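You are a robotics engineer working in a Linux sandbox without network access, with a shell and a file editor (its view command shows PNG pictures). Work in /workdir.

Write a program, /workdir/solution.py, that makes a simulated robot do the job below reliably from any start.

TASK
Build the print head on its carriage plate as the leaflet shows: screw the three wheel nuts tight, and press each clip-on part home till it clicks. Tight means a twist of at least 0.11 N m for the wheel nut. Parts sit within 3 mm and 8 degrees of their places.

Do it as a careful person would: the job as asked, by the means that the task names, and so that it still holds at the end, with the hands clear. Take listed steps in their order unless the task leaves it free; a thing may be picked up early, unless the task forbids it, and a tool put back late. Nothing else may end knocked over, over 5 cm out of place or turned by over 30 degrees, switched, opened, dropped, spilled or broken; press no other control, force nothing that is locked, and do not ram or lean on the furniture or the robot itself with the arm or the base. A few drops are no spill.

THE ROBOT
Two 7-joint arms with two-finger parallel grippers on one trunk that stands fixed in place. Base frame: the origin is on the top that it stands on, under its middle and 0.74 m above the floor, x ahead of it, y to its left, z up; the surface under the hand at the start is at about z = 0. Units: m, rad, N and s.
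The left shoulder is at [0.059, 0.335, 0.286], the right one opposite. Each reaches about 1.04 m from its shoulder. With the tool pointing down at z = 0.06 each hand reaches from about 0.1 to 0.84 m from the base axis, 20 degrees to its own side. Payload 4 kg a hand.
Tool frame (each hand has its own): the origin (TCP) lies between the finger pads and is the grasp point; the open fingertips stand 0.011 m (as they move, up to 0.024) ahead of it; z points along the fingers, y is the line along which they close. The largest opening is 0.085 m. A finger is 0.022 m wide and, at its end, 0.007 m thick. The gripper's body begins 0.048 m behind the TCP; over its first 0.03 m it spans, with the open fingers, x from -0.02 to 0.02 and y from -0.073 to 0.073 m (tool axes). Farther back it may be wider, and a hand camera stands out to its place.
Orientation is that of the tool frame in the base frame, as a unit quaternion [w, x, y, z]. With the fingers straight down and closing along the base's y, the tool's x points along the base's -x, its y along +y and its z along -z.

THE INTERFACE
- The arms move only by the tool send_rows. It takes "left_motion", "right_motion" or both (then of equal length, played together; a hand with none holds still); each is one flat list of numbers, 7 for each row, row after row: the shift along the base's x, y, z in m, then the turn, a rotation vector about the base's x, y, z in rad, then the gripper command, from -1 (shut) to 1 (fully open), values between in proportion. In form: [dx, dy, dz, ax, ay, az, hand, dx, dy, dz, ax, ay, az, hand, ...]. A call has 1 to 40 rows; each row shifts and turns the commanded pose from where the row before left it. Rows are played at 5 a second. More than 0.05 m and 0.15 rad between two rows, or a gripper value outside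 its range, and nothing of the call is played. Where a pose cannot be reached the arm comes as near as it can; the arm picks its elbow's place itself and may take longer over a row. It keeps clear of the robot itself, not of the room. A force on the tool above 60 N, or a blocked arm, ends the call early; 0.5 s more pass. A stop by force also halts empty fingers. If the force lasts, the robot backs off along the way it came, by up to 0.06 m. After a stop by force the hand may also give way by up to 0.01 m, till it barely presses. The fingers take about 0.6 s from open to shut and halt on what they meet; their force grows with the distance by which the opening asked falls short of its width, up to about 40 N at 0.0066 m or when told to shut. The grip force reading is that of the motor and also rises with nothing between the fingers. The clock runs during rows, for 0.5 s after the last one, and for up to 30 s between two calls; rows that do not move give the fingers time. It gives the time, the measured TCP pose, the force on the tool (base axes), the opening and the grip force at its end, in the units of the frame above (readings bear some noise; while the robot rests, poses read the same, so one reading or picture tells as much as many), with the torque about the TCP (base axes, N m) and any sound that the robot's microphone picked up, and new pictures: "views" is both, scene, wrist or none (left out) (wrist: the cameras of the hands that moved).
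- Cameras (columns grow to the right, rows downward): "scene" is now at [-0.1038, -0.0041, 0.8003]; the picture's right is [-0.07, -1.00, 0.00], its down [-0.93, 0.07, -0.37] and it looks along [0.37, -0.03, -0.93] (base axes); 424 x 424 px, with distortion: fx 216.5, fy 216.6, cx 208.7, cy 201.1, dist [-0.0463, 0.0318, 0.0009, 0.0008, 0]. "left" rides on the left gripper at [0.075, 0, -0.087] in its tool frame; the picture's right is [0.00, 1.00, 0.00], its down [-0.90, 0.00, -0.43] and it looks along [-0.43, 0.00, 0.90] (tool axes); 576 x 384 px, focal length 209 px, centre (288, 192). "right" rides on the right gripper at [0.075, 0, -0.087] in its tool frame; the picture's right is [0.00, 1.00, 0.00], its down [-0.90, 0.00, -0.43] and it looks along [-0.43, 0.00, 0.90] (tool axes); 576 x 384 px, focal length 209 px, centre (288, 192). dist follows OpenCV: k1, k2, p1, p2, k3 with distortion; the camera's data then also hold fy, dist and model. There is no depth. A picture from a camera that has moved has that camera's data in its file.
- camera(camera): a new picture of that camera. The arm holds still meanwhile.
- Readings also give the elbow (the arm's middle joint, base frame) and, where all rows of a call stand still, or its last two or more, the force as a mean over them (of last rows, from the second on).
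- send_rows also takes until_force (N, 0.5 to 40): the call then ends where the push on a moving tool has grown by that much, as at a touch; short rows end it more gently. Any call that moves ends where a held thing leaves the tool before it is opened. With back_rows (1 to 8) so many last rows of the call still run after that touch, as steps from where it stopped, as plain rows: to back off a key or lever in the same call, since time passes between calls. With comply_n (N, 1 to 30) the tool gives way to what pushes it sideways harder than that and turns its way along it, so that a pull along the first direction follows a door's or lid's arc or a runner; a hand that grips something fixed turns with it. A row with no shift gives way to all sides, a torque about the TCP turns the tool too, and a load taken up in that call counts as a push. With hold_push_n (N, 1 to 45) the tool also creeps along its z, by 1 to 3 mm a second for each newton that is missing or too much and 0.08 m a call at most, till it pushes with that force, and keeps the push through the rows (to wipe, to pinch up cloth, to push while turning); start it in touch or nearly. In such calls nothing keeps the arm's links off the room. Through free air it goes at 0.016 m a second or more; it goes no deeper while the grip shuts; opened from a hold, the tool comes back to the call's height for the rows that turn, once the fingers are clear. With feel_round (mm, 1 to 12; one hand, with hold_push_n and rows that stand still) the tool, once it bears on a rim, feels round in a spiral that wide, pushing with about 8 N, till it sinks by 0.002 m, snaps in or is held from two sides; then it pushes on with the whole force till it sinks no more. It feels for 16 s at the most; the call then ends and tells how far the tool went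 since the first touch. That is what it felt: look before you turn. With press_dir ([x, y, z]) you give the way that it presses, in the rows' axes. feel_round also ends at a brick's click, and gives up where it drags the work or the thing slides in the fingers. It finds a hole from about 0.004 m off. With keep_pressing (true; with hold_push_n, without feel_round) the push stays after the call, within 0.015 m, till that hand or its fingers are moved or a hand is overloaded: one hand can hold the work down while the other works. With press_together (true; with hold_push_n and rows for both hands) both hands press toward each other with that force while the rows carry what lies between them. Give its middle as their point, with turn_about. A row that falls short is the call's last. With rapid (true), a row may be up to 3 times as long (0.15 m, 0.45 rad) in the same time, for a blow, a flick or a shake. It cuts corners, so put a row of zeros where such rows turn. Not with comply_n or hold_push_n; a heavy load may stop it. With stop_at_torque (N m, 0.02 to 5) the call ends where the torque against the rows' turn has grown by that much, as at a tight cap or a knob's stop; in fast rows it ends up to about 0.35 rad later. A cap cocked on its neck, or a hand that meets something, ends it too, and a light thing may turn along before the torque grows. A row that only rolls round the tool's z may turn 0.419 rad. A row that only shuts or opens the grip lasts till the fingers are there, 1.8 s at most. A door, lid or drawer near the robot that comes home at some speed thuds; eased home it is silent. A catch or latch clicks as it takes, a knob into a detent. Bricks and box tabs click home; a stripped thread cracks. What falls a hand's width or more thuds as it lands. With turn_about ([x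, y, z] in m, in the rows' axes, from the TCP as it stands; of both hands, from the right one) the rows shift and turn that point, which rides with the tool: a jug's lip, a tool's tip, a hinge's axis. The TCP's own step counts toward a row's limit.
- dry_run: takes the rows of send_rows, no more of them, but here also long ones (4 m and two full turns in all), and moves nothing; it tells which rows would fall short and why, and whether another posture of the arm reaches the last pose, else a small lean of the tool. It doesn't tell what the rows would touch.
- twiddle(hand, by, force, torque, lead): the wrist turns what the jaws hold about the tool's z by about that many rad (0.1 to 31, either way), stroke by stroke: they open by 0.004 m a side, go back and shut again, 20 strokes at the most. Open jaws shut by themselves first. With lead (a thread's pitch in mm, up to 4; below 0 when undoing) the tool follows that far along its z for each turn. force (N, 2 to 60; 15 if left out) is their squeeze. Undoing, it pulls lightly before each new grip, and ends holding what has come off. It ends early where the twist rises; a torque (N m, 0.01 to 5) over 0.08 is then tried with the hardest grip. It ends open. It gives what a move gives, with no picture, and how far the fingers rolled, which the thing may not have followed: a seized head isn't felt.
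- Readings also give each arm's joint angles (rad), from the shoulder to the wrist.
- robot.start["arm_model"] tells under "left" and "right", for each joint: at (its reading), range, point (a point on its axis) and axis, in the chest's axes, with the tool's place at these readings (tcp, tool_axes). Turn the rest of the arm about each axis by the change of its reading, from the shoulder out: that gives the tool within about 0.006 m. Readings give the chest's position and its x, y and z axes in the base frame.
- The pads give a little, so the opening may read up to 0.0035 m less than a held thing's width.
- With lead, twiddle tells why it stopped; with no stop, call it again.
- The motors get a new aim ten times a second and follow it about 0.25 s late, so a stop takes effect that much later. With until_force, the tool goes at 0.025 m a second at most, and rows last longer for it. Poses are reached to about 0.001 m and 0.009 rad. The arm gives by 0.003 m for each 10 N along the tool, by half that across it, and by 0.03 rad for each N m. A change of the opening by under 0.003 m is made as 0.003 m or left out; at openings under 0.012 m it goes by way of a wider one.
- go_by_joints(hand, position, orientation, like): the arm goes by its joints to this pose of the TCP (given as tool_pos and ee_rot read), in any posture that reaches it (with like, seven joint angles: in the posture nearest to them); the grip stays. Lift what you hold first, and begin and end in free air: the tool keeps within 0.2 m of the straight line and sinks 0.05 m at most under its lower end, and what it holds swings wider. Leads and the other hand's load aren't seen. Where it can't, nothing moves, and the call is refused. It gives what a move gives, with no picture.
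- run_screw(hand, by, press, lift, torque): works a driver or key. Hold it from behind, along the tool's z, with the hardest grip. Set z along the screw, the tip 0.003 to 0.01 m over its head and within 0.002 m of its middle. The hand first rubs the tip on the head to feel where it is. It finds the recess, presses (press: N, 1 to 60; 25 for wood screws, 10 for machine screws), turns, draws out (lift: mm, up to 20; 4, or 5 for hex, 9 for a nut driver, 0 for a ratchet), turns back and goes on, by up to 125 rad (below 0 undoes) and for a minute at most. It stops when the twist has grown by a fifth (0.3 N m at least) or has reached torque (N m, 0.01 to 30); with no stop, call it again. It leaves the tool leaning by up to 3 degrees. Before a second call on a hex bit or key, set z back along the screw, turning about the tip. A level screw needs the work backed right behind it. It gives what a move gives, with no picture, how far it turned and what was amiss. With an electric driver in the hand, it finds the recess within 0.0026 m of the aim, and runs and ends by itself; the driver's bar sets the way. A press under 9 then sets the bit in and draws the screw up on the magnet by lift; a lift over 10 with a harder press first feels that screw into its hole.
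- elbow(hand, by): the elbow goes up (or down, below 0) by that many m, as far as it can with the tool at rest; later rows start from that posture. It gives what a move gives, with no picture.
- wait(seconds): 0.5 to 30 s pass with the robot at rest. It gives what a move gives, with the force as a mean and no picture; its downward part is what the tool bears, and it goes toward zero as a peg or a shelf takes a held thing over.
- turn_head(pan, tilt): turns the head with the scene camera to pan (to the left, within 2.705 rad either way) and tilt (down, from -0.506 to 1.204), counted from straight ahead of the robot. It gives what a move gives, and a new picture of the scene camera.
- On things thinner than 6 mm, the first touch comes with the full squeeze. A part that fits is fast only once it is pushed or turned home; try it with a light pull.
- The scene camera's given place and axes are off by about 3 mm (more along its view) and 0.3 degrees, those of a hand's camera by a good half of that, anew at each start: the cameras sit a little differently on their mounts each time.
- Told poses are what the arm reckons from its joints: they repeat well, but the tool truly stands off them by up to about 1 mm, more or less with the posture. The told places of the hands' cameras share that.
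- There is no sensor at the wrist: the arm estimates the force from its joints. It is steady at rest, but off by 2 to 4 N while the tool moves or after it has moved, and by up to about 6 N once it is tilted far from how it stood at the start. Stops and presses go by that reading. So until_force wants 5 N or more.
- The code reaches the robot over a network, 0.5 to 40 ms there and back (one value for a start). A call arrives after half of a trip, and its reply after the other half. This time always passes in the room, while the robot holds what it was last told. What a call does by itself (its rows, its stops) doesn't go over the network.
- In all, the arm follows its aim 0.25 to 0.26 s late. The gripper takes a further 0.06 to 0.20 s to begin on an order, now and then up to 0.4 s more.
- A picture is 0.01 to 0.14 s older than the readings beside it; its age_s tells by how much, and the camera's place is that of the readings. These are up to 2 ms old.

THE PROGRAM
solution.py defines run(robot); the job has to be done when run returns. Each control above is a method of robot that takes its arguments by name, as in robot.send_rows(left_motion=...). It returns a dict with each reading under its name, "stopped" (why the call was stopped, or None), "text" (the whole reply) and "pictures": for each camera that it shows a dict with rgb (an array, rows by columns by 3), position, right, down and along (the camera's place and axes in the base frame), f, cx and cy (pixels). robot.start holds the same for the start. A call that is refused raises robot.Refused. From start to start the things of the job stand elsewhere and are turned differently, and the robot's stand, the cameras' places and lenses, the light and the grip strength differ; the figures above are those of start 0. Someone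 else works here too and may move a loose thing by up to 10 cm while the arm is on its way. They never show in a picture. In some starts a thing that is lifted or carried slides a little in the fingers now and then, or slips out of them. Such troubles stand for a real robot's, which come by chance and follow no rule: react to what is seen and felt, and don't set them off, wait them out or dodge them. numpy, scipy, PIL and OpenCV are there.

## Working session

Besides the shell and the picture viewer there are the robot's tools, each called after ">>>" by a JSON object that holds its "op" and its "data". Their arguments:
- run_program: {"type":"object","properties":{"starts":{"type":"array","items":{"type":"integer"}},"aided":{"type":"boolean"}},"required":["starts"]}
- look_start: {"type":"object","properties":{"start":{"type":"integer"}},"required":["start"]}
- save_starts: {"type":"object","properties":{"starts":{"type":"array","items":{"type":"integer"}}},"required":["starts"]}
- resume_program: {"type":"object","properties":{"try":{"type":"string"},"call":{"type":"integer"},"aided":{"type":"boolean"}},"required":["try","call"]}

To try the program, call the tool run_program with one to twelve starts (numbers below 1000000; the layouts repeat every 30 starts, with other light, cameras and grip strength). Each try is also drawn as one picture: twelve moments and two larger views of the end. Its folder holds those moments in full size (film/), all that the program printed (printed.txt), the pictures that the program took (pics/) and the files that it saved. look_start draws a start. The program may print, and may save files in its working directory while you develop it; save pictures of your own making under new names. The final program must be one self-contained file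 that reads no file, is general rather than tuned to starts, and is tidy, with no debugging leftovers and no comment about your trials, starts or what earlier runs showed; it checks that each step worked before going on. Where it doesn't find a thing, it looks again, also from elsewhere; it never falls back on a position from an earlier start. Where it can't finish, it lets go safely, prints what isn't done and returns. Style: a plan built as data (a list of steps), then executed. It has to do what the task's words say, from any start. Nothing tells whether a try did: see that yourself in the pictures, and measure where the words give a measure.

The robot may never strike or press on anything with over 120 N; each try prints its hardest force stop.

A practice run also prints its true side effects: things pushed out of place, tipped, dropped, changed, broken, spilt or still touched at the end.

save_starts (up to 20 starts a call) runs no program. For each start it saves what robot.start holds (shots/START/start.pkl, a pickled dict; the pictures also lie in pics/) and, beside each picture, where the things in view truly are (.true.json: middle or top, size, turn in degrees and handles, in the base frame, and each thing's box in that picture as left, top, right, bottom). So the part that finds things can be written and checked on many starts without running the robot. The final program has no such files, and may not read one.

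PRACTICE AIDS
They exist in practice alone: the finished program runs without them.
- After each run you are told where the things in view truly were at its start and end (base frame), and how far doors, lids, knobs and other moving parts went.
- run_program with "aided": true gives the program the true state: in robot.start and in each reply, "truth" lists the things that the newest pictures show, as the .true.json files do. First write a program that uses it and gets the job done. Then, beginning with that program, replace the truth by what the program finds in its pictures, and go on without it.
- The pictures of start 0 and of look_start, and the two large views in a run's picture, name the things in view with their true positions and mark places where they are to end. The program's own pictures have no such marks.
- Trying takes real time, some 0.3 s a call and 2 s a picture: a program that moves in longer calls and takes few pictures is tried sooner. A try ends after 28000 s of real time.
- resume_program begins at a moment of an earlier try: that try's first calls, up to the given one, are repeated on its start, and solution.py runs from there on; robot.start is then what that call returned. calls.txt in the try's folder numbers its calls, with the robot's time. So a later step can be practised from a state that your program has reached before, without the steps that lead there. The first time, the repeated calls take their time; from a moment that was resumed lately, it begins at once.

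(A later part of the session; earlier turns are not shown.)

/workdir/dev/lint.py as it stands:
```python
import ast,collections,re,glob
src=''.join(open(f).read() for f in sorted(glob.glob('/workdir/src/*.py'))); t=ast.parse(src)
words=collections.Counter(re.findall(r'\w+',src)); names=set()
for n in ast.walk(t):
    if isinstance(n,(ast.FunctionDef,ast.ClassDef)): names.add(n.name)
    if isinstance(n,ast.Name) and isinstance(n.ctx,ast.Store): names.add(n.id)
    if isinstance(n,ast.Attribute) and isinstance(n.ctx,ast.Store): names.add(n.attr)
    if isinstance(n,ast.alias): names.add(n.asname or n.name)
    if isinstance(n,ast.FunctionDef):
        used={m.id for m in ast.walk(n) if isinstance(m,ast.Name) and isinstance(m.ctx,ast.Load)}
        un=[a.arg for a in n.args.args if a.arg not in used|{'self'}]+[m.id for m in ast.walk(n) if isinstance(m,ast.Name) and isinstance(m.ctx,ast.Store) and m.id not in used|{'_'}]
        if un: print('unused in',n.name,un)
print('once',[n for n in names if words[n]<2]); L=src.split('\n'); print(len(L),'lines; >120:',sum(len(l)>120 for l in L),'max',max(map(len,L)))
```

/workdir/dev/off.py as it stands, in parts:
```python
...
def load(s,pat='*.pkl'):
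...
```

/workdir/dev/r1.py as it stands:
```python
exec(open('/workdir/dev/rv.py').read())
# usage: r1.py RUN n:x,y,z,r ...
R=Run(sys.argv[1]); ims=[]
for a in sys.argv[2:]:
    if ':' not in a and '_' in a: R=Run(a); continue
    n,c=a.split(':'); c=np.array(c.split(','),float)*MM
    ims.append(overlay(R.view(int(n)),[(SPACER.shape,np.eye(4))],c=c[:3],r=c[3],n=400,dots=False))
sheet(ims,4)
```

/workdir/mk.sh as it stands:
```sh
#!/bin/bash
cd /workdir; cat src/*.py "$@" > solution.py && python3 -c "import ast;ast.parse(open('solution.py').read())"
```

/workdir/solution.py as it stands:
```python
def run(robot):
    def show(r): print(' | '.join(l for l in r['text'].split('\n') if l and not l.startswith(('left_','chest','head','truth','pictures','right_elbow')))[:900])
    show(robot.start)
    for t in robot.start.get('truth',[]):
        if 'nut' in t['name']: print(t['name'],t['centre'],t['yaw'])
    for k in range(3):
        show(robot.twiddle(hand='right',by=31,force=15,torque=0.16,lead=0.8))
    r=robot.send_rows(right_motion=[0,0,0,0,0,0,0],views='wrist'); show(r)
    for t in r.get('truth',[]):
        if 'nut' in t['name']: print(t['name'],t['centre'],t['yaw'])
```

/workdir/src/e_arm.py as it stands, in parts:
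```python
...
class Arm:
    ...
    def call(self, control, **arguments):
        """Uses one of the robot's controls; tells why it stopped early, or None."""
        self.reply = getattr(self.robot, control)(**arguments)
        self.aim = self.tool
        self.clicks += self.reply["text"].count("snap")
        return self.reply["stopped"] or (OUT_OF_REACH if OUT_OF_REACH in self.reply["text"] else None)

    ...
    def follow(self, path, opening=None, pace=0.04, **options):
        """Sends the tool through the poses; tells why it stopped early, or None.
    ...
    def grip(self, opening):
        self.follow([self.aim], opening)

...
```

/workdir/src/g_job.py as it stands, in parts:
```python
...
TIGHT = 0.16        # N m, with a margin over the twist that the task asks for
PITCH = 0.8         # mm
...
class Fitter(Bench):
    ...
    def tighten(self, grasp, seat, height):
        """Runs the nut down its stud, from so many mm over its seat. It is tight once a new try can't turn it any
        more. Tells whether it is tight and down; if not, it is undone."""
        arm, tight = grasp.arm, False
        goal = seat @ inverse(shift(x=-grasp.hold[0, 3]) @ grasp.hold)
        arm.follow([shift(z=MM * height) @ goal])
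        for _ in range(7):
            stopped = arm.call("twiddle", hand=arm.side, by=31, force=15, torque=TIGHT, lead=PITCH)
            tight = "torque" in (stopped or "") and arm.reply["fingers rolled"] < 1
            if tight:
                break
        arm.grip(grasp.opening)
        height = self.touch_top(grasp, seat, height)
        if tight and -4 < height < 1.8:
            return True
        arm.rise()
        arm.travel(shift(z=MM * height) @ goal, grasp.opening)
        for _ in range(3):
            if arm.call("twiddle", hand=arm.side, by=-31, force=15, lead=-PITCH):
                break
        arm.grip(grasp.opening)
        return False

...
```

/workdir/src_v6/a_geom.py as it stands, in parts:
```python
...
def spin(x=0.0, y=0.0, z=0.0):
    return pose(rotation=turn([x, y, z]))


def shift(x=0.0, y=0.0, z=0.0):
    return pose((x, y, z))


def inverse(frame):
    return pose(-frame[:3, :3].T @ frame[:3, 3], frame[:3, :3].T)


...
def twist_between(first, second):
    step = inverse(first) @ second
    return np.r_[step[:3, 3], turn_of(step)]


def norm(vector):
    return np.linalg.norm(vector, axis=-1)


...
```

```bash
cd /workdir; ./mk.sh; cat > dev/q7.py <<'E'
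import pickle,sys,glob,numpy as np
for f in sorted(glob.glob('runs/01[45789]*/calls.pkl')+glob.glob('runs/02*/calls.pkl')):
    st,calls=pickle.load(open(f,'rb')); line=''
    for i,(n,k,d) in enumerate(calls):
        if n=='twiddle' and isinstance(d,dict):
            s=k['hand']
            if calls[i-1][0]!='twiddle':
                p0=np.array(calls[i-1][2][s+'_tool_pos']); line+=f"\n   {s[0]} {p0[2]*1e3:.1f}:"
            p=np.array(d[s+'_tool_pos'])
            line+=f" {p[2]*1e3:.1f}({d['fingers rolled']:.0f}r{d['strokes']}s,{np.linalg.norm(p[:2]-p0[:2])*1e3:.1f}){'T' if 'torque' in (d['stopped'] or '') else '' if not d['stopped'] else d['stopped'][:20]}"
    print(f.split('/')[1],line.replace('\n  ',' |'))
E
python3 dev/q7.py | cut -c1-300
```

```text
014_start10  | l 68.2: 66.9(17r6s,0.3) 66.1(16r6s,0.5) 66.7(5r4s,0.4)T 66.6(0r2s,0.6)T | l 68.5: 68.2(17r6s,0.8) 68.4(16r6s,0.4) 68.6(4r4s,0.2)T 68.5(0r2s,0.5)T | l 68.6: 67.5(17r6s,0.9) 66.7(16r6s,1.0) 67.2(5r4s,1.1)T 67.2(0r2s,0.9)T
014_start14  | l 69.7: 67.0(17r6s,0.9) 64.1(16r6s,0.8) 63.1(5r4s,0.8)T 62.8(0r2s,0.6)T | l 69.5: 66.5(17r6s,1.1) 63.6(16r6s,0.9) 63.0(5r4s,0.4)T 62.8(0r2s,0.4)T | l 69.8: 66.7(17r6s,1.1) 63.8(16r6s,1.3) 63.1(5r4s,1.3)T 63.1(0r2s,1.5)T
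014_start23 
014_start27  | l 68.8: 67.5(17r6s,0.8) 66.4(16r6s,1.3) 65.0(5r4s,0.8)T 64.8(0r2s,0.9)T | l 68.2: 66.0(17r6s,2.1) 63.4(16r6s,1.7) 62.9(5r4s,1.5)T 62.9(0r2s,1.4)T | l 69.1: 67.8(17r6s,0.6) 65.8(16r6s,1.8) 65.0(5r4s,1.3)T 64.9(0r2s,1.2)T
015_start15  | r 69.6: 67.6(16r6s,0.8) 66.1(16r6s,1.6) 65.4(6r4s,1.6)T 65.2(0r2s,1.3)T | r 68.3: 66.1(16r6s,1.1) 63.4(16r6s,0.8) 63.0(6r4s,0.3)T 62.9(0r2s,0.4)T | l 68.8: 65.2(17r6s,1.3) 63.4(16r6s,0.2) 62.7(5r4s,0.1)T 62.7(0r2s,0.4)T
015_start23  | l 68.8: 67.0(17r6s,1.7) 65.2(16r6s,2.0) 65.1(5r4s,1.6)T 65.0(0r2s,1.6)T | l 68.7: 67.2(17r6s,1.1) 66.8(16r6s,0.4) 66.3(5r4s,0.7)T 66.1(0r2s,0.8)T | l 67.0: 65.3(17r6s,1.5) 63.8(16r6s,2.1) 63.8(5r5s,1.2)T 63.9(0r2s,1.4)T
015_start25  | l 69.6: 67.5(17r6s,1.3) 65.1(16r6s,0.4) 64.6(5r4s,0.5)T 64.5(0r2s,0.5)T | l 69.0: 67.1(17r6s,2.3) 65.3(16r6s,1.9) 64.2(5r4s,2.2)T 64.0(0r2s,2.1)T | l 69.2: 67.9(17r6s,1.1) 66.6(16r6s,1.1) 66.2(5r4s,0.8)T 65.9(0r2s,1.1)T
015_start28  | l 69.1: 67.1(17r6s,0.9) 66.3(16r6s,0.7) 66.2(5r4s,1.2)T 65.9(0r2s,1.4)T | l 68.9: 66.4(17r6s,1.8) 64.2(16r6s,1.1) 63.7(5r4s,1.5)T 63.5(0r2s,1.7)T | r 69.3: 67.4(16r6s,1.8) 64.7(16r6s,0.7) 64.5(7r5s,1.0)T 64.5(0r2s,1.0)T
015_start29  | l 69.8: 67.2(17r6s,3.2) 66.2(16r6s,2.1) 64.6(5r4s,2.7)T 64.4(0r2s,2.5)T | l 68.8: 66.9(17r6s,1.6) 63.7(16r6s,0.8) 63.7(5r4s,1.0)T 63.4(0r2s,0.8)T | l 69.2: 66.9(17r6s,0.8) 64.5(16r6s,0.2) 63.8(5r4s,0.4)T 63.6(0r2s,0.5)T
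017_start17  | l 69.6: 66.8(17r6s,1.7) 63.2(16r6s,1.9) 62.4(5r4s,2.2)T 62.3(0r2s,2.4)T | l 69.7: 66.6(17r6s,1.2) 64.3(16r6s,1.4) 63.8(5r4s,1.3)T 63.7(0r2s,1.3)T | l 69.6: 66.3(17r6s,0.8) 63.3(16r6s,0.6) 63.4(5r4s,1.1)T 63.3(0r2s,1.4)T
017_start19  | l 69.7: 68.4(17r6s,0.5) 67.9(16r6s,1.3) 67.7(5r4s,1.4)T 67.6(0r2s,1.2)T | l 69.2: 68.5(17r6s,2.0) 67.6(16r6s,1.1) 67.8(5r4s,1.4)T 67.5(0r2s,1.4)T | l 69.6: 68.4(17r6s,0.7) 68.6(16r6s,1.0) 68.7(5r4s,0.8)T 68.7(0r2s,1.1)T
017_start3  | l 69.3: 66.1(17r6s,1.3) 64.1(16r6s,0.6) 63.7(4r4s,0.7)T 63.8(0r2s,0.8)T | l 69.1: 66.2(17r6s,1.2) 65.1(16r6s,1.3) 64.2(5r4s,1.5)T 64.1(0r2s,1.6)T | l 68.4: 66.4(17r6s,1.4) 64.5(16r6s,1.8) 63.8(5r4s,1.5)T 63.7(0r2s,1.7)T
017_start4  | l 69.2: 66.8(17r6s,2.3) 65.0(16r6s,1.6) 64.3(5r4s,1.9)T 64.1(0r2s,1.8)T | l 69.1: 66.7(17r6s,1.0) 64.6(16r6s,0.7) 64.0(5r4s,0.3)T 63.8(0r2s,0.2)T | l 69.0: 66.3(17r6s,0.3) 65.2(16r6s,0.6) 63.5(5r4s,0.1)T 63.3(0r2s,0.4)T
018_start55  | l 69.6: 66.6(17r6s,1.6) 64.6(16r6s,2.1) 63.8(4r4s,1.7)T 63.7(0r2s,1.9)T | l 69.4: 65.5(17r6s,1.5) 61.9(16r6s,1.1) 61.5(5r4s,1.3)T 61.5(0r2s,1.2)T | l 68.9: 66.4(17r6s,0.8) 63.2(16r6s,0.6) 62.7(5r4s,0.8)T 62.5(0r2s,1.3)T
018_start60  | r 69.0: 67.2(15r6s,1.2) 66.1(16r6s,0.6) 65.6(7r5s,0.4)T 65.8(0r2s,0.2)T | l 69.4: 68.5(17r6s,0.5) 67.3(16r6s,1.1) 68.0(5r4s,1.5)T 67.8(0r2s,1.3)T | l 69.3: 67.6(17r6s,1.2) 66.0(16r6s,0.9) 65.6(5r4s,1.3)T 65.7(0r2s,1.0)T
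018_start67  | l 69.6: 68.3(17r6s,1.3) 66.9(16r6s,1.5) 66.5(5r4s,1.5)T 66.7(0r2s,1.0)T | l 69.8: 67.3(17r6s,2.1) 65.0(16r6s,1.9) 64.7(5r4s,1.5)T 64.6(0r2s,1.7)T | l 68.7: 66.9(17r6s,0.5) 65.1(16r6s,0.5) 63.8(5r4s,0.7)T 63.6(0r2s,0.4)T
018_start68  | l 70.0: 68.7(17r6s,1.4) 67.7(16r6s,1.5) 68.1(5r4s,1.2)T 68.0(0r2s,1.1)T | l 69.1: 69.1(17r6s,0.4) 68.9(16r6s,0.5) 68.2(5r6s,0.4)T 68.3(0r2s,0.5)T | l 68.8: 68.7(17r6s,0.3) 68.5(16r6s,0.3) 67.4(5r4s,0.7)T 67.4(0r2s,0.8)T
019_start61  | l 69.2: 66.9(17r6s,0.8) 63.7(16r6s,0.3) 63.2(5r4s,0.4)T 63.2(0r2s,0.2)T | l 68.9: 66.7(17r6s,0.8) 64.1(16r6s,0.8) 63.7(5r4s,0.9)T 63.7(0r2s,0.8)T | l 69.2: 66.8(17r6s,2.1) 65.6(16r6s,1.5) 64.9(5r4s,1.9)T 64.9(0r2s,1.8)T
019_start62  | l 69.4: 67.6(17r6s,1.4) 66.4(16r6s,0.6) 66.1(5r4s,1.1)T 65.9(0r2s,1.1)T | l 69.3: 67.3(17r6s,1.5) 65.6(16r6s,1.1) 65.5(5r4s,1.1)T 65.5(0r2s,1.2)T | l 69.4: 67.0(17r6s,0.5) 65.6(16r6s,0.4) 65.2(5r4s,0.8)T 65.2(0r2s,0.9)T
019_start65  | l 67.4: 67.2(17r6s,1.7) 67.3(16r6s,0.5) 67.6(5r4s,0.4)T 67.6(0r2s,0.6)T | l 69.5: 68.1(17r6s,1.2) 68.6(16r6s,1.1) 68.3(5r4s,1.3)T 68.2(0r2s,0.7)T | l 68.9: 68.2(17r6s,0.5) 67.2(16r6s,1.2) 67.2(5r4s,1.7)T 67.2(0r2s,1.9)T
019_start66  | l 69.0: 67.4(17r6s,0.8) 66.4(16r6s,0.5) 66.7(5r4s,0.6)T 66.7(0r2s,0.2)T | l 69.3: 67.7(17r6s,1.6) 66.6(16r6s,0.6) 67.7(5r4s,1.6)T 67.6(0r2s,1.7)T | l 68.8: 68.0(17r6s,1.2) 66.1(16r6s,1.1) 65.8(5r4s,0.5)T 65.8(0r2s,1.0)T
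020_start69  | l 69.0: 66.2(17r6s,1.2) 63.9(16r6s,0.9) 63.5(5r4s,1.0)T 63.5(0r2s,0.8)T | l 69.8: 67.6(17r6s,0.4) 65.2(16r6s,1.5) 64.8(5r4s,0.8)T 64.8(0r2s,0.7)T | l 69.3: 66.4(17r6s,1.0) 64.3(16r6s,1.0) 63.8(5r4s,0.7)T 63.7(0r2s,0.7)T
020_start71  | l 66.2: 63.5(17r6s,2.3) 61.9(16r6s,1.8) 59.2(5r4s,2.3)T 59.1(0r2s,2.3)T | l 69.4: 67.6(17r6s,0.6) 64.7(16r6s,2.2) 64.8(5r4s,1.0)T 64.9(0r2s,1.2)T | l 69.4: 68.1(17r6s,1.2) 66.6(16r6s,1.1) 65.9(5r4s,0.8)T 66.0(0r2s,0.7)T
020_start72  | l 68.9: 65.8(17r6s,1.8) 65.0(16r6s,1.5) 64.5(5r4s,1.2)T 64.5(0r2s,1.0)T | l 69.8: 67.4(17r6s,2.0) 66.6(16r6s,1.9) 66.4(5r4s,1.9)T 66.3(0r2s,2.2)T | l 69.2: 66.5(17r6s,1.2) 64.3(16r6s,0.9) 63.8(5r4s,0.9)T 63.8(0r2s,0.9)T
020_start91  | l 69.8: 68.1(17r6s,0.9) 66.6(16r6s,0.9) 66.3(5r4s,0.8)T 66.1(0r2s,1.2)T | l 69.7: 67.1(17r6s,0.9) 66.4(16r6s,1.6) 65.7(4r4s,1.4)T 65.7(0r2s,1.6)T | l 69.6: 66.8(17r6s,1.3) 64.8(16r6s,0.3) 64.8(5r4s,0.2)T 64.8(0r2s,0.4)T
021_start73  | l 69.2: 66.7(17r6s,1.1) 64.7(16r6s,1.5) 64.6(5r4s,1.0)T 64.4(0r2s,1.1)T | l 69.7: 67.9(17r6s,1.0) 66.9(16r6s,0.7) 66.9(5r4s,1.8)T 66.3(0r2s,1.7)T | l 69.3: 66.7(17r6s,1.4) 63.9(16r6s,1.6) 62.3(5r4s,1.4)T 62.1(0r2s,1.3)T
021_start76  | l 68.6: 66.7(17r6s,1.0) 64.2(16r6s,1.4) 62.1(5r4s,1.6)T 62.1(0r2s,1.5)T | l 69.3: 66.5(17r6s,1.7) 63.7(16r6s,1.4) 63.0(5r4s,1.3)T 62.8(0r2s,0.9)T | l 68.5: 66.3(17r6s,1.6) 63.9(16r6s,1.0) 63.5(5r4s,1.2)T 63.3(0r2s,1.2)T
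021_start78  | l 69.5: 66.9(17r6s,1.2) 64.6(16r6s,1.2) 63.9(4r4s,0.7)T 63.8(0r2s,0.9)T | l 69.0: 66.1(17r6s,1.4) 64.0(16r6s,1.4) 63.1(5r4s,0.7)T 63.0(0r2s,0.6)T | l 69.5: 67.1(17r6s,1.1) 65.0(16r6s,1.4) 64.4(5r4s,0.9)T 64.4(0r2s,0.6)T
021_start80  | l 69.2: 67.0(17r6s,1.5) 65.4(16r6s,1.8) 64.8(4r4s,1.9)T 64.6(0r2s,1.8)T | l 69.4: 66.7(17r6s,2.1) 64.5(16r6s,1.1) 64.2(5r4s,1.5)T 64.1(0r2s,1.4)T | l 69.6: 68.4(14r6s,0.6) 66.6(16r6s,0.9) 66.4(8r6s,0.8)T 66.4(0r2s,1.0)T
022_start81  | l 68.2: 65.1(17r6s,1.8) 63.8(16r6s,1.1) 63.6(5r4s,1.9)T 63.4(0r2s,1.5)T | l 69.1: 67.9(17r6s,1.2) 67.0(16r6s,1.1) 66.3(5r4s,1.2)T 66.2(0r2s,1.1)T | l 69.1: 67.1(17r6s,0.7) 64.1(16r6s,0.9) 64.1(5r4s,1.1)T 63.7(0r2s,1.0)T
022_start82  | l 69.1: 67.7(17r6s,0.4) 66.1(16r6s,0.9) 66.4(5r4s,0.4)T 66.5(0r2s,0.4)T | l 69.3: 68.5(17r6s,1.0) 66.8(16r6s,0.3) 66.0(5r4s,0.1)T 66.3(0r2s,0.3)T | l 68.8: 67.4(17r6s,0.5) 66.3(16r6s,1.5) 66.6(5r4s,1.2)T 66.3(0r2s,1.2)T
022_start84  | l 69.0: 67.9(17r6s,2.1) 66.4(16r6s,1.4) 65.1(5r4s,0.9)T 65.0(0r2s,1.1)T | l 69.9: 68.2(17r6s,1.4) 67.8(16r6s,1.9) 66.8(5r4s,2.2)T 66.6(0r2s,2.0)T | l 69.8: 69.5(17r6s,0.2) 67.1(16r6s,0.2) 68.3(5r4s,0.1)T 68.1(0r2s,0.1)T
022_start86  | l 69.2: 66.9(17r6s,1.5) 63.6(16r6s,1.1) 62.8(5r4s,1.0)T 62.8(0r2s,0.9)T | l 69.6: 66.7(17r6s,0.4) 64.2(16r6s,1.1) 63.6(5r4s,0.4)T 63.5(0r2s,0.4)T | l 69.2: 66.2(17r6s,1.3) 63.4(16r6s,0.3) 62.9(5r4s,0.6)T 62.5(0r2s,0.9)T
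```

```bash
cd /workdir; python3 - <<'E'
def sub(p,old,new):
    s=open(p).read(); assert s.count(old)==1,(p,old,s.count(old)); open(p,'w').write(s.replace(old,new))
G='src/g_job.py'
sub(G,'''        """Runs the nut down its stud, from so many mm over its seat. It is tight once a new try can't turn it any
        more. Tells whether it is tight and down; if not, it is undone."""
        arm, tight = grasp.arm, False
        goal = seat @ inverse(shift(x=-grasp.hold[0, 3]) @ grasp.hold)
        arm.follow([shift(z=MM * height) @ goal])
        for _ in range(7):
            stopped = arm.call("twiddle", hand=arm.side, by=31, force=15, torque=TIGHT, lead=PITCH)
            tight = "torque" in (stopped or "") and arm.reply["fingers rolled"] < 1
            if tight:
                break
        arm.grip(grasp.opening)
''','''        """Runs the nut down its stud, from so many mm over its seat, with the hand set square on it before each try.
        It is tight once a new try can't turn it any more. Tells whether it is tight and down; if not, it is undone."""
        arm, tight = grasp.arm, False
        goal = seat @ inverse(shift(x=-grasp.hold[0, 3]) @ grasp.hold)
        for _ in range(7):
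            arm.follow([shift(z=MM * height) @ goal @ spin(z=twist_between(goal, arm.aim)[5])])
            stopped = arm.call("twiddle", hand=arm.side, by=31, force=15, torque=TIGHT, lead=PITCH)
            rolled_by = arm.reply.get("fingers rolled", 0)
            height, tight = max(0, height - PITCH * rolled_by / (2 * np.pi)), "torque" in (stopped or "") and rolled_by < 1
            arm.grip(grasp.opening)
            if tight:
                break
''')
sub(G,'''            height, tight = max(0, height - PITCH * rolled_by / (2 * np.pi)), "torque" in (stopped or "") and rolled_by < 1
''','''            height = max(0, height - PITCH * rolled_by / (2 * np.pi))
            tight = "torque" in (stopped or "") and rolled_by < 1
''')
E
sed -n '/def tighten/,/def shows_on/p' src/g_job.py; ./mk.sh; python3 dev/lint.py | tail -2; ./mk.sh dev/log.py
```

```text
    def tighten(self, grasp, seat, height):
        """Runs the nut down its stud, from so many mm over its seat, with the hand set square on it before each try.
        It is tight once a new try can't turn it any more. Tells whether it is tight and down; if not, it is undone."""
        arm, tight = grasp.arm, False
        goal = seat @ inverse(shift(x=-grasp.hold[0, 3]) @ grasp.hold)
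        for _ in range(7):
            arm.follow([shift(z=MM * height) @ goal @ spin(z=twist_between(goal, arm.aim)[5])])
            stopped = arm.call("twiddle", hand=arm.side, by=31, force=15, torque=TIGHT, lead=PITCH)
            rolled_by = arm.reply.get("fingers rolled", 0)
            height = max(0, height - PITCH * rolled_by / (2 * np.pi))
            tight = "torque" in (stopped or "") and rolled_by < 1
            arm.grip(grasp.opening)
            if tight:
                break
        height = self.touch_top(grasp, seat, height)
        if tight and -4 < height < 1.8:
            return True
        arm.rise()
        arm.travel(shift(z=MM * height) @ goal, grasp.opening)
        for _ in range(3):
            if arm.call("twiddle", hand=arm.side, by=-31, force=15, lead=-PITCH):
                break
        arm.grip(grasp.opening)
        return False

    def shows_on(self, seat, kind, arm):
once ['run', '__post_init__']
1903 lines; >120: 0 max 120
```

>>> {"op": "run_program", "data": {"starts": [1018,65,19,68], "aided": true}}

```text
start 1018: the program ran to its end; ended at 1412 s after 529 calls; force stops 0; side effects: none; picture: runs/025_start1018/film.png
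truly, at the start (base frame, m): wheel spacer middle [0.235, 0.162, 0.014], turned 2.0 degrees; carriage wheel middle [0.144, 0.147, 0.005], turned -64.0 degrees; carriage wheel middle [0.268, 0.14, 0.014], turned -90.0 degrees; carriage wheel middle [0.407, 0.181, 0.014], turned 115.0 degrees; hot end middle [0.147, -0.261, 0.011], turned -180.0 degrees; wheel nut middle [0.406, 0.257, 0.016], turned 33.0 degrees; wheel nut middle [0.319, 0.222, 0.016], turned -38.0 degrees; wheel nut middle [0.25, 0.205, 0.016], turned 110.0 degrees; hot end saddle middle [0.087, -0.187, 0.016], turned -153.0 degrees; hot end clamp middle [0.187, -0.379, 0.015], turned 41.0 degrees; fan shroud middle [0.318, -0.185, 0.028], turned -90.0 degrees; hot end fan middle [0.239, -0.377, 0.014], turned -7.0 degrees; fan guard middle [0.295, -0.336, 0.014], turned 91.0 degrees; bed probe middle [0.287, 0.278, 0.017], turned 128.0 degrees; part blower middle [0.265, -0.267, 0.016], turned -133.0 degrees; belt grip middle [0.402, -0.037, 0.017], turned -38.0 degrees
truly, at the end (base frame, m): wheel spacer middle [0.327, -0.079, 0.018], turned -55.0 degrees; carriage wheel middle [0.287, -0.044, 0.028], turned -66.0 degrees; carriage wheel middle [0.326, -0.079, 0.028], turned -107.0 degrees; wheel spacer middle [0.287, -0.044, 0.018], turned -143.0 degrees; carriage wheel middle [0.326, -0.009, 0.028], turned 87.0 degrees; hot end middle [0.23, -0.045, 0.031], turned -90.0 degrees; wheel nut middle [0.326, -0.009, 0.041], turned 23.0 degrees; wheel nut middle [0.326, -0.079, 0.041], turned -65.0 degrees; wheel nut middle [0.286, -0.045, 0.041], turned 96.0 degrees; hot end saddle middle [0.23, -0.045, 0.029], turned -89.0 degrees; hot end clamp middle [0.251, -0.044, 0.046], turned 90.0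 degrees; fan shroud middle [0.225, -0.045, 0.032], turned -90.0 degrees; hot end fan middle [0.225, -0.045, 0.052], turned 0.0 degrees; fan guard middle [0.225, -0.045, 0.056], turned -180.0 degrees; bed probe middle [0.219, 0.005, 0.021], turned -90.0 degrees; part blower middle [0.22, -0.09, 0.02], turned -90.0 degrees
The print head is built.
sim 1412s real 2244s cpu 64s rss 443 calls 529 []

start 65: the program ran to its end; ended at 1447 s after 545 calls; force stops 0; side effects: none; picture: runs/025_start65/film.png
truly, at the start (base frame, m): carriage wheel middle [0.122, 0.051, 0.005], turned -117.0 degrees; wheel spacer middle [0.298, 0.13, 0.014], turned 92.0 degrees; carriage wheel middle [0.324, 0.066, 0.014], turned 120.0 degrees; carriage wheel middle [0.455, 0.179, 0.014], turned 150.0 degrees; hot end middle [0.266, -0.295, 0.02], turned -90.0 degrees; wheel nut middle [0.376, 0.044, 0.016], turned 38.0 degrees; wheel nut middle [0.402, 0.147, 0.016], turned 172.0 degrees; wheel nut middle [0.413, 0.212, 0.016], turned 108.0 degrees; hot end saddle middle [0.235, -0.221, 0.025], turned 177.0 degrees; hot end clamp middle [0.147, -0.364, 0.006], turned -137.0 degrees; fan shroud middle [0.368, -0.219, 0.028], turned 176.0 degrees; hot end fan middle [0.368, -0.305, 0.014], turned -100.0 degrees; fan guard middle [0.311, -0.416, 0.014], turned 150.0 degrees; bed probe middle [0.319, 0.187, 0.017], turned -20.0 degrees; part blower middle [0.436, -0.345, 0.016], turned -12.0 degrees; belt grip middle [0.423, -0.014, 0.017], turned 127.0 degrees
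truly, at the end (base frame, m): wheel spacer middle [0.336, -0.096, 0.018], turned 144.0 degrees; carriage wheel middle [0.336, -0.095, 0.028], turned -152.0 degrees; carriage wheel middle [0.376, -0.06, 0.028], turned 118.0 degrees; wheel spacer middle [0.377, -0.13, 0.018], turned -170.0 degrees; carriage wheel middle [0.377, -0.13, 0.028], turned 148.0 degrees; hot end middle [0.28, -0.095, 0.031], turned -90.0 degrees; wheel nut middle [0.376, -0.13, 0.041], turned 24.0 degrees; wheel nut middle [0.376, -0.06, 0.041], turned 151.0 degrees; wheel nut middle [0.336, -0.095, 0.041], turned 72.0 degrees; hot end saddle middle [0.28, -0.095, 0.029], turned -90.0 degrees; hot end clamp middle [0.301, -0.095, 0.046], turned 90.0 degrees; fan shroud middle [0.275, -0.095, 0.032], turned -90.0 degrees; hot end fan middle [0.275, -0.095, 0.052], turned -90.0 degrees; fan guard middle [0.275, -0.095, 0.056], turned 90.0 degrees; bed probe middle [0.269, -0.045, 0.021], turned -90.0 degrees; part blower middle [0.27, -0.141, 0.02], turned -90.0 degrees
The print head is built.
sim 1447s real 2286s cpu 73s rss 442 calls 545 ['the hand is stopped short of the wheel', 'the hand is stopped short of the wheel', 'the hand is stopped short of the wheel', 'the hand is stopped short of the wheel', 'the probe is not where it was']

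start 19: the program ran to its end; ended at 1476 s after 569 calls; force stops 0; side effects: none; picture: runs/025_start19/film.png
truly, at the start (base frame, m): wheel spacer middle [0.258, 0.185, 0.014], turned -90.0 degrees; carriage wheel middle [0.299, 0.243, 0.014], turned 44.0 degrees; wheel spacer middle [0.321, -0.038, 0.014], turned 116.0 degrees; carriage wheel middle [0.144, 0.301, 0.005], turned -88.0 degrees; wheel spacer middle [0.258, 0.295, 0.014], turned -90.0 degrees; carriage wheel middle [0.356, 0.336, 0.014], turned 38.0 degrees; hot end middle [0.139, -0.152, 0.011], turned 49.0 degrees; wheel nut middle [0.435, 0.341, 0.016], turned 50.0 degrees; wheel nut middle [0.365, 0.381, 0.016], turned 42.0 degrees; wheel nut middle [0.413, 0.384, 0.016], turned -170.0 degrees; hot end saddle middle [0.246, -0.124, 0.025], turned 170.0 degrees; hot end clamp middle [0.182, -0.311, 0.006], turned -89.0 degrees; fan shroud middle [0.403, -0.274, 0.028], turned -156.0 degrees; hot end fan middle [0.331, -0.123, 0.014], turned 93.0 degrees; fan guard middle [0.321, -0.277, 0.014], turned 15.0 degrees; bed probe middle [0.299, 0.445, 0.007], turned 110.0 degrees
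truly, at the end (base frame, m): wheel spacer middle [0.377, 0.02, 0.018], turned -109.0 degrees; carriage wheel middle [0.377, 0.019, 0.028], turned 31.0 degrees; carriage wheel middle [0.336, 0.055, 0.028], turned -136.0 degrees; wheel spacer middle [0.337, 0.054, 0.018], turned -108.0 degrees; wheel nut middle [0.377, 0.02, 0.041], turned 3.0 degrees; wheel nut middle [0.337, 0.055, 0.041], turned -21.0 degrees; hot end saddle middle [0.281, 0.055, 0.029], turned -91.0 degrees; fan shroud middle [0.276, 0.055, 0.032], turned -90.0 degrees; fan guard middle [0.276, 0.055, 0.056], turned 90.0 degrees; bed probe middle [0.27, 0.105, 0.021], turned -90.0 degrees; part blower middle [0.27, 0.009, 0.02], turned -90.0 degrees; belt grip middle [0.335, 0.111, 0.021], turned 90.0 degrees; belt grip middle [0.335, -0.001, 0.021], turned -90.0 degrees; yellow filament refill middle [0.653, -0.475, 0.075], turned -95.0 degrees; purple filament refill middle [0.653, -0.475, 0.025], turned -87.0 degrees; spiral vase middle [0.683, 0.52, 0.035], turned 90.0 degrees
The print head is built.
sim 1476s real 2329s cpu 67s rss 437 calls 569 ['the fan has slipped out of the fingers', 'the belt grip is not where it was']

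start 68: the program ran to its end; ended at 1482 s after 586 calls; force stops 0; side effects: none; picture: runs/025_start68/film.png
truly, at the start (base frame, m): wheel spacer middle [0.285, 0.196, 0.014], turned 0.0 degrees; carriage wheel middle [0.32, 0.145, 0.014], turned 8.0 degrees; wheel spacer middle [0.314, 0.195, 0.014], turned -60.0 degrees; carriage wheel middle [0.074, 0.14, 0.005], turned -10.0 degrees; wheel spacer middle [0.238, 0.259, 0.014], turned -30.0 degrees; carriage wheel middle [0.299, 0.346, 0.014], turned -174.0 degrees; hot end middle [0.076, -0.129, 0.011], turned -178.0 degrees; wheel nut middle [0.284, 0.286, 0.016], turned 7.0 degrees; wheel nut middle [0.417, 0.3, 0.016], turned 52.0 degrees; wheel nut middle [0.425, 0.232, 0.016], turned 100.0 degrees; hot end saddle middle [0.245, -0.139, 0.025], turned -34.0 degrees; hot end clamp middle [0.151, -0.287, 0.006], turned 112.0 degrees; fan shroud middle [0.439, -0.24, 0.028], turned -70.0 degrees; hot end fan middle [0.375, -0.313, 0.014], turned 58.0 degrees; fan guard middle [0.305, -0.24, 0.014], turned -135.0 degrees; bed probe middle [0.361, 0.299, 0.017], turned -96.0 degrees
truly, at the end (base frame, m): wheel spacer middle [0.376, -0.03, 0.018], turned -23.0 degrees; carriage wheel middle [0.377, 0.04, 0.028], turned 6.0 degrees; carriage wheel middle [0.376, -0.03, 0.028], turned 36.0 degrees; carriage wheel middle [0.337, 0.005, 0.028], turned 142.0 degrees; hot end middle [0.28, 0.005, 0.031], turned -90.0 degrees; wheel nut middle [0.336, 0.005, 0.041], turned -33.0 degrees; wheel nut middle [0.376, 0.04, 0.041], turned 11.0 degrees; wheel nut middle [0.376, -0.03, 0.041], turned 67.0 degrees; hot end saddle middle [0.28, 0.005, 0.029], turned -90.0 degrees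; hot end clamp middle [0.301, 0.005, 0.046], turned 90.0 degrees; fan shroud middle [0.275, 0.005, 0.032], turned -90.0 degrees; hot end fan middle [0.275, 0.005, 0.052], turned 90.0 degrees; fan guard middle [0.275, 0.005, 0.056], turned -90.0 degrees; bed probe middle [0.269, 0.055, 0.021], turned -90.0 degrees; part blower middle [0.27, -0.041, 0.02], turned -89.0 degrees; belt grip middle [0.335, -0.051, 0.021], turned -90.0 degrees
The print head is built.
sim 1482s real 2343s cpu 62s rss 441 calls 586 ['the wheel is not between the fingers', 'the wheel is not where it was', 'no mount hot end', 'the belt grip has slipped out of the fingers']
```

```bash
cd /workdir; python3 dev/q7.py >/dev/null; python3 - <<'E'
import pickle,glob,numpy as np
for f in sorted(glob.glob('runs/025*/calls.pkl')):
    st,calls=pickle.load(open(f,'rb')); line=''
    for i,(n,k,d) in enumerate(calls):
        if n=='twiddle':
            s=k['hand']; p0=calls[i-1][2][s+'_tool_pos']; p=d[s+'_tool_pos']
            line+=f" {p0[2]*1e3:.1f}>{p[2]*1e3:.1f}({d['fingers rolled']:.1f}){'T' if 'torque' in (d['stopped'] or '') else d['stopped'] or ''}"
    print(f.split('/')[1],line)
E
grep -h -E 'touch_top|tightened' runs/025_start65/log.txt | head -6; grep -n -B12 -A22 -m1 'stopped short' runs/025_start65/log.txt | cut -c1-260
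```

```text
025_start1018  69.1>68.2(17.3) 66.6>64.6(15.7) 64.5>63.9(4.8)T 64.0>63.8(0.0)T 69.5>68.4(17.1) 67.3>66.2(15.7) 65.3>64.7(5.0)T 64.6>64.8(0.0)T 69.2>69.8(15.5) 66.9>67.6(15.7) 65.1>65.2(6.3)T 64.0>64.3(0.0)T
025_start19  69.6>69.2(16.9) 67.0>66.1(15.7) 65.1>65.3(5.4)T 65.0>65.2(0.0)T 69.4>69.0(17.1) 67.2>67.4(15.7) 65.9>65.5(4.7)T 64.4>64.4(0.0)T 69.7>69.0(17.1) 68.3>66.7(15.7) 65.6>64.6(5.0)T 65.5>65.4(0.0)T
025_start65  69.1>68.6(16.9) 67.4>67.3(15.7) 64.5>64.1(5.0)T 65.3>65.0(0.0)T 69.3>67.8(16.9) 67.0>66.3(15.7) 65.1>64.1(4.9)T 64.4>64.3(0.0)T 69.2>67.5(17.1) 67.5>65.9(15.7) 65.4>65.1(4.9)T 64.9>64.7(0.0)T
025_start68  68.8>68.0(17.1) 66.5>65.6(15.7) 64.4>64.0(5.0)T 64.2>64.3(0.0)T 68.7>68.8(17.1) 66.3>65.3(15.7) 64.0>64.3(4.8)T 64.5>64.4(0.0)T 68.9>68.2(17.1) 67.0>67.1(15.7) 64.7>64.9(5.0)T 64.9>64.8(0.0)T
[235 593s c42]   touch_top -1.13
[235 593s c42]   tightened True rel [-0.82  1.    6.67] F [-0.4 -2.3 -1.1] clicks 0 w 0.0067
[264 804s c42]   touch_top -1.07
[264 804s c42]   tightened True rel [0.85 0.1  6.92] F [-0.3  0.5 -0.9] clicks 0 w 0.0067
[293 1017s c43]   touch_top -1.22
[293 1017s c43]   tightened True rel [-0.16  0.09  6.77] F [ 0.3 -0.3  0.9] clicks 0 w 0.0067
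82-[127 241s c34] ===== 5 wheel
83-[129 245s c36] examined wheel [121.82  51.5    4.99] up [-0.  0.  1.] score 0.76 moved 0.9 | truth off [-0.18  0.5  -0.01] yaw 0 tilt 0
84-[129 245s c38] take left DETOUR up->[0. 0. 1.] cost 6.0 lean 8 slide 4.0 depth 3.0 w 24 open 36
85-[131 252s c38]   lower True [-0.2   0.48 -0.44] turn [-0.03  0.01  0.06]
86-[132 252s c38]   take look 0.69 area 1189
87-[134 254s c38]   width 0.0237 joints [ 1.17  0.36 -0.07  2.27 -0.16  0.58 -0.91]
88-[134 254s c38] set down
89-[137 261s c38]   lower False [ 0.6  -0.4  14.98] turn [-0.09  0.02 -0.22]
90-[139 263s c38]   at wheel [358.31 104.91  14.  ] up [-0. -0.  1.] score 0.30
91-[141 265s c38] examined wheel [359.95 103.5   13.99] up [-0.  0.  1.] score 0.71 moved 2.2 | truth off [-1.05  0.5  -0.01] yaw 0 tilt 0
92-[141 265s c38] take left direct cost 0.3 lean -0 slide -0.0 depth 3.0 w 24 open 36
93-[144 271s c38]   lower False [-0.15  0.   10.91] turn [0.08 0.14 0.1 ]
94:[146 273s c38] !! the hand is stopped short of the wheel
95-[154 289s c38] looked around 4
96-[154 289s c39] examined wheel [360.17 103.16  14.  ] up [0. 0. 1.] score 0.64 moved 0.4 | truth off [-0.83  0.16  0.  ] yaw 0 tilt 0
97-[154 289s c39] take left direct cost 0.7 lean 0 slide -0.0 depth 3.0 w 24 open 36
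98-[157 296s c39]   lower False [ 0.34 -0.26 11.09] turn [-0.22 -0.05  0.24]
99-[159 298s c39] !! the hand is stopped short of the wheel
100-[167 313s c39] looked around 4
101-[167 313s c40] examined wheel [360.18 103.41  14.01] up [-0.  0.  1.] score 0.66 moved 0.2 | truth off [-0.82  0.41  0.01] yaw 0 tilt 0
102-[167 313s c40] take left direct cost 0.6 lean -0 slide 0.0 depth 3.0 w 24 open 36
103-[170 320s c40]   lower False [ 0.52 -0.51 10.58] turn [ 0.19  0.11 -0.1 ]
104-[172 322s c40] !! the hand is stopped short of the wheel
105-[180 337s c40] looked around 4
106-[180 337s c40] examined wheel [360.22 103.52  14.02] up [-0.  0.  1.] score 0.67 moved 0.1 | truth off [-0.78  0.52  0.02] yaw 0 tilt 0
107-[180 337s c40] take left direct cost 0.8 lean -0 slide 0.0 depth 3.0 w 24 open 36
108-[183 344s c40]   lower False [-0.93  0.08 11.17] turn [ 0.11 -0.24 -0.12]
109-[185 346s c40] !! the hand is stopped short of the wheel
110-[193 361s c40] looked around 4
111-[193 361s c41] examined wheel [360.3  103.31  14.1 ] up [0. 0. 1.] score 0.66 moved 0.2 | truth off [-0.7   0.31  0.1 ] yaw 0 tilt 0
112-[193 361s c41] take left direct cost 0.6 lean -0 slide 0.0 depth 3.0 w 24 open 36
113-[196 368s c41]   lower True [ 0.9   1.09 -0.2 ] turn [-0.08 -0.08 -0.34]
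114-[197 368s c41]   take look 0.70 area 1195
115-[199 369s c41]   hold [ 0.92 -0.43  0.  ] y -0.43 agree 0.31/183 like 0.66
116-[200 371s c41]   width 0.0243 joints [ 0.98  0.49  0.46  2.05 -0.34  0.67 -1.77]
```

```bash
cd /workdir; export OPENBLAS_NUM_THREADS=1; sed -n 4,26p runs/025_start65/log.txt | cut -c1-130; grep -n -E 'examined|now|look_for' runs/025_start65/log.txt | sed -n 1,60p | cut -c1-170; python3 dev/r1.py 025_start65 141:360,103,14,60 148:360,103,14,60 150:360,103,14,60 152:360,103,14,60
```

```text
[36 75s c19] board left [317.29 -94.6   13.     0.01   0.06 -90.11] trim [-1.57 -2.07  0.26 -0.22  0.26  0.26]
[36 75s c19] board right [318.16 -94.85  13.    -0.01   0.11 -89.82] trim [ 1.27 -0.86 -3.11  0.03  0.04  0.11]
[36 75s c19] found saddle [ 234.22 -221.21   24.94] up [-0.  0.  1.] score 0.58
[36 75s c19] found guard [ 311.54 -416.17   13.31] up [-0. -0.  1.] score 0.93
[36 75s c19] found probe [318.06 186.64  16.48] up [-0. -0.  1.] score 0.65
[36 75s c19] found nut [412.02 212.21  15.98] up [0. 0. 1.] score 0.69
[36 75s c19] found nut [375.54  43.9   15.87] up [-0.  0.  1.] score 0.67
[36 75s c19] found nut [401.18 147.45  15.83] up [ 0. -0.  1.] score 0.65
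[36 75s c19] found blower [ 436.52 -345.04   15.23] up [0. 0. 1.] score 0.66
[36 75s c19] found fan [ 368.18 -305.03   13.93] up [ 0. -0.  1.] score 0.68
[36 75s c19] found clamp [ 147.69 -364.08    5.62] up [-0. -0.  1.] score 0.71
[36 75s c19] found hot end [ 265.75 -294.73   19.84] up [0. 0. 1.] score 0.52
[36 75s c19] found spacer [297.24 130.29  14.02] up [-0.  0.  1.] score 0.54
[36 75s c19] found spacer [261.2  251.68  15.02] up [-1.  0. -0.] score 0.40
[36 75s c19] found spacer [244.51 129.23  12.94] up [-1.   -0.02  0.04] score 0.33
[36 75s c19] found wheel [323.18  65.99  13.88] up [0. 0. 1.] score 0.69
[36 75s c19] found wheel [122.48  50.88   5.07] up [-0.  0.  1.] score 0.68
[36 75s c19] found wheel [453.74 179.17  13.96] up [0. 0. 1.] score 0.65
[36 75s c19] found shroud [ 368.33 -219.02   27.68] up [-0.  0.  1.] score 0.45
[36 75s c19] found belt grip [422.15 -13.68  16.43] up [-0.  0.  1.] score 0.59
[36 75s c19] found belt grip [ 426.09 -160.29   16.48] up [-0.  0.  1.] score 0.53
[36 75s c19] ===== 0 spacer
[38 91s c20] examined spacer [297.3  130.2   13.99] up [-0. -0.  1.] score 0.62 moved 0.1 | truth off [-0.7   0.2  -0.01] yaw 0 ti
26:[38 91s c20] examined spacer [297.3  130.2   13.99] up [-0. -0.  1.] score 0.62 moved 0.1 | truth off [-0.7   0.2  -0.01] yaw 0 tilt 0
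38:[59 126s c23] examined spacer [261.35 252.54  14.02] up [-0.  0.  1.] score 0.63 moved 1.3 | truth off [-0.65  0.54  0.02] yaw 0 tilt 0
50:[83 182s c29] examined spacer [244.36 129.56  14.03] up [-0. -0.  1.] score 0.55 moved 3.5 | truth off [-0.64  0.56  0.03] yaw 0 tilt 0
61:[98 205s c31] examined wheel [323.02  66.34  13.99] up [-0.  0.  1.] score 0.76 moved 0.1 | truth off [-0.98  0.34 -0.01] yaw 0 tilt 0
72:[114 225s c34] examined wheel [454.57 179.19  14.  ] up [-0. -0.  1.] score 0.77 moved 0.8 | truth off [-0.43  0.19 -0.  ] yaw 0 tilt 0
83:[129 245s c36] examined wheel [121.82  51.5    4.99] up [-0.  0.  1.] score 0.76 moved 0.9 | truth off [-0.18  0.5  -0.01] yaw 0 tilt 0
91:[141 265s c38] examined wheel [359.95 103.5   13.99] up [-0.  0.  1.] score 0.71 moved 2.2 | truth off [-1.05  0.5  -0.01] yaw 0 tilt 0
96:[154 289s c39] examined wheel [360.17 103.16  14.  ] up [0. 0. 1.] score 0.64 moved 0.4 | truth off [-0.83  0.16  0.  ] yaw 0 tilt 0
101:[167 313s c40] examined wheel [360.18 103.41  14.01] up [-0.  0.  1.] score 0.66 moved 0.2 | truth off [-0.82  0.41  0.01] yaw 0 tilt 0
106:[180 337s c40] examined wheel [360.22 103.52  14.02] up [-0.  0.  1.] score 0.67 moved 0.1 | truth off [-0.78  0.52  0.02] yaw 0 tilt 0
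111:[193 361s c41] examined wheel [360.3  103.31  14.1 ] up [0. 0. 1.] score 0.66 moved 0.2 | truth off [-0.7   0.31  0.1 ] yaw 0 tilt 0
122:[209 383s c41] examined nut [402.89 147.6   15.99] up [-0. -0.  1.] score 0.73 moved 1.6 | truth off [-0.11  0.6  -0.01] yaw 0 tilt 0
139:[238 595s c42] examined nut [374.96  44.26  15.99] up [0. 0. 1.] score 0.76 moved 0.2 | truth off [-1.04  0.26 -0.01] yaw 0 tilt 0
156:[267 808s c42] examined nut [412.06 212.11  15.99] up [-0.  0.  1.] score 0.74 moved 0.3 | truth off [-0.94  0.11 -0.01] yaw 0 tilt 0
173:[296 1022s c43] examined saddle [ 233.94 -220.99   24.8 ] up [ 0. -0.  1.] score 0.72 moved 0.4 | truth off [-1.06  0.01 -0.2 ] yaw -0 tilt 0
187:[319 1055s c44] examined hot end [ 265.75 -295.1    20.05] up [-0.  0.  1.] score 0.49 moved 0.4 | truth off [-0.25 -0.1   0.05] yaw -0 tilt 0
195:[330 1073s c46] examined hot end [297.93  64.5   20.05] up [-0.  0.  1.] score 0.54 moved 0.7 | truth off [-1.07 -0.5   0.05] yaw -0 tilt 0
207:[351 1108s c48] examined clamp [ 147.58 -364.11    5.63] up [-0.  0.  1.] score 0.76 moved 0.1 | truth off [ 0.58 -0.11 -0.37] yaw -0 tilt 0
216:[368 1149s c49] examined clamp [ 436.49 -256.18   14.46] up [-0. -0.  1.] score 0.81 moved 1.3 | truth off [ 0.49 -0.18 -0.54] yaw -0 tilt 0
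227:[384 1174s c50] examined shroud [ 367.99 -218.72   27.65] up [-0.  0.  1.] score 0.61 moved 0.2 | truth off [-0.01  0.28 -0.35] yaw -0 tilt 0
238:[400 1197s c50] examined fan [ 368.17 -305.11   13.96] up [-0.  0.  1.] score 0.79 moved 0.1 | truth off [ 0.17 -0.11 -0.04] yaw -0 tilt 0
250:[419 1220s c51]    ~ send_rows stopped in row 3 (right hand): the held thing left the tool; the commanded pose is now the measured one
254:[428 1238s c51] examined guard [ 311.38 -415.53   13.51] up [-0. -0.  1.] score 0.86 moved 0.7 | truth off [ 0.38  0.47 -0.49] yaw 0 tilt 0
267:[448 1269s c52]    ~ send_rows stopped in row 2 (right hand): the held thing left the tool; the commanded pose is now the measured one
269:[450 1272s c52] examined blower [ 435.89 -345.32   15.48] up [ 0. -0.  1.] score 0.74 moved 0.4 | truth off [-0.11 -0.32 -0.52] yaw -0 tilt 0
282:[470 1300s c52]    ~ send_rows stopped in row 2 (right hand): the held thing left the tool; the commanded pose is now the measured one
285:[480 1324s c59] look_for probe
286:[481 1324s c60]   now ['probe [370.5  136.91  16.48] up [ 0. -0.  1.] score 0.60 PROPPED']
290:[491 1358s c72] examined probe [370.7  137.11  16.47] up [-0. -0.  1.] score 0.66 moved 0.3 | truth off [-0.3   0.11 -0.53] yaw 0 tilt 0
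302:[510 1394s c72]    ~ send_rows stopped in row 3 (left hand): the held thing left the tool; the commanded pose is now the measured one
305:[513 1401s c72] examined belt grip [422.36 -13.78  16.49] up [ 0. -0.  1.] score 0.48 moved 0.3 
316:[530 1427s c72] examined belt grip [ 426.19 -160.69   16.5 ] up [-0. -0.  1.] score 0.49 moved 0.4 | truth off [ 0.19  0.31 -0.5 ] yaw 0 tilt 0
```

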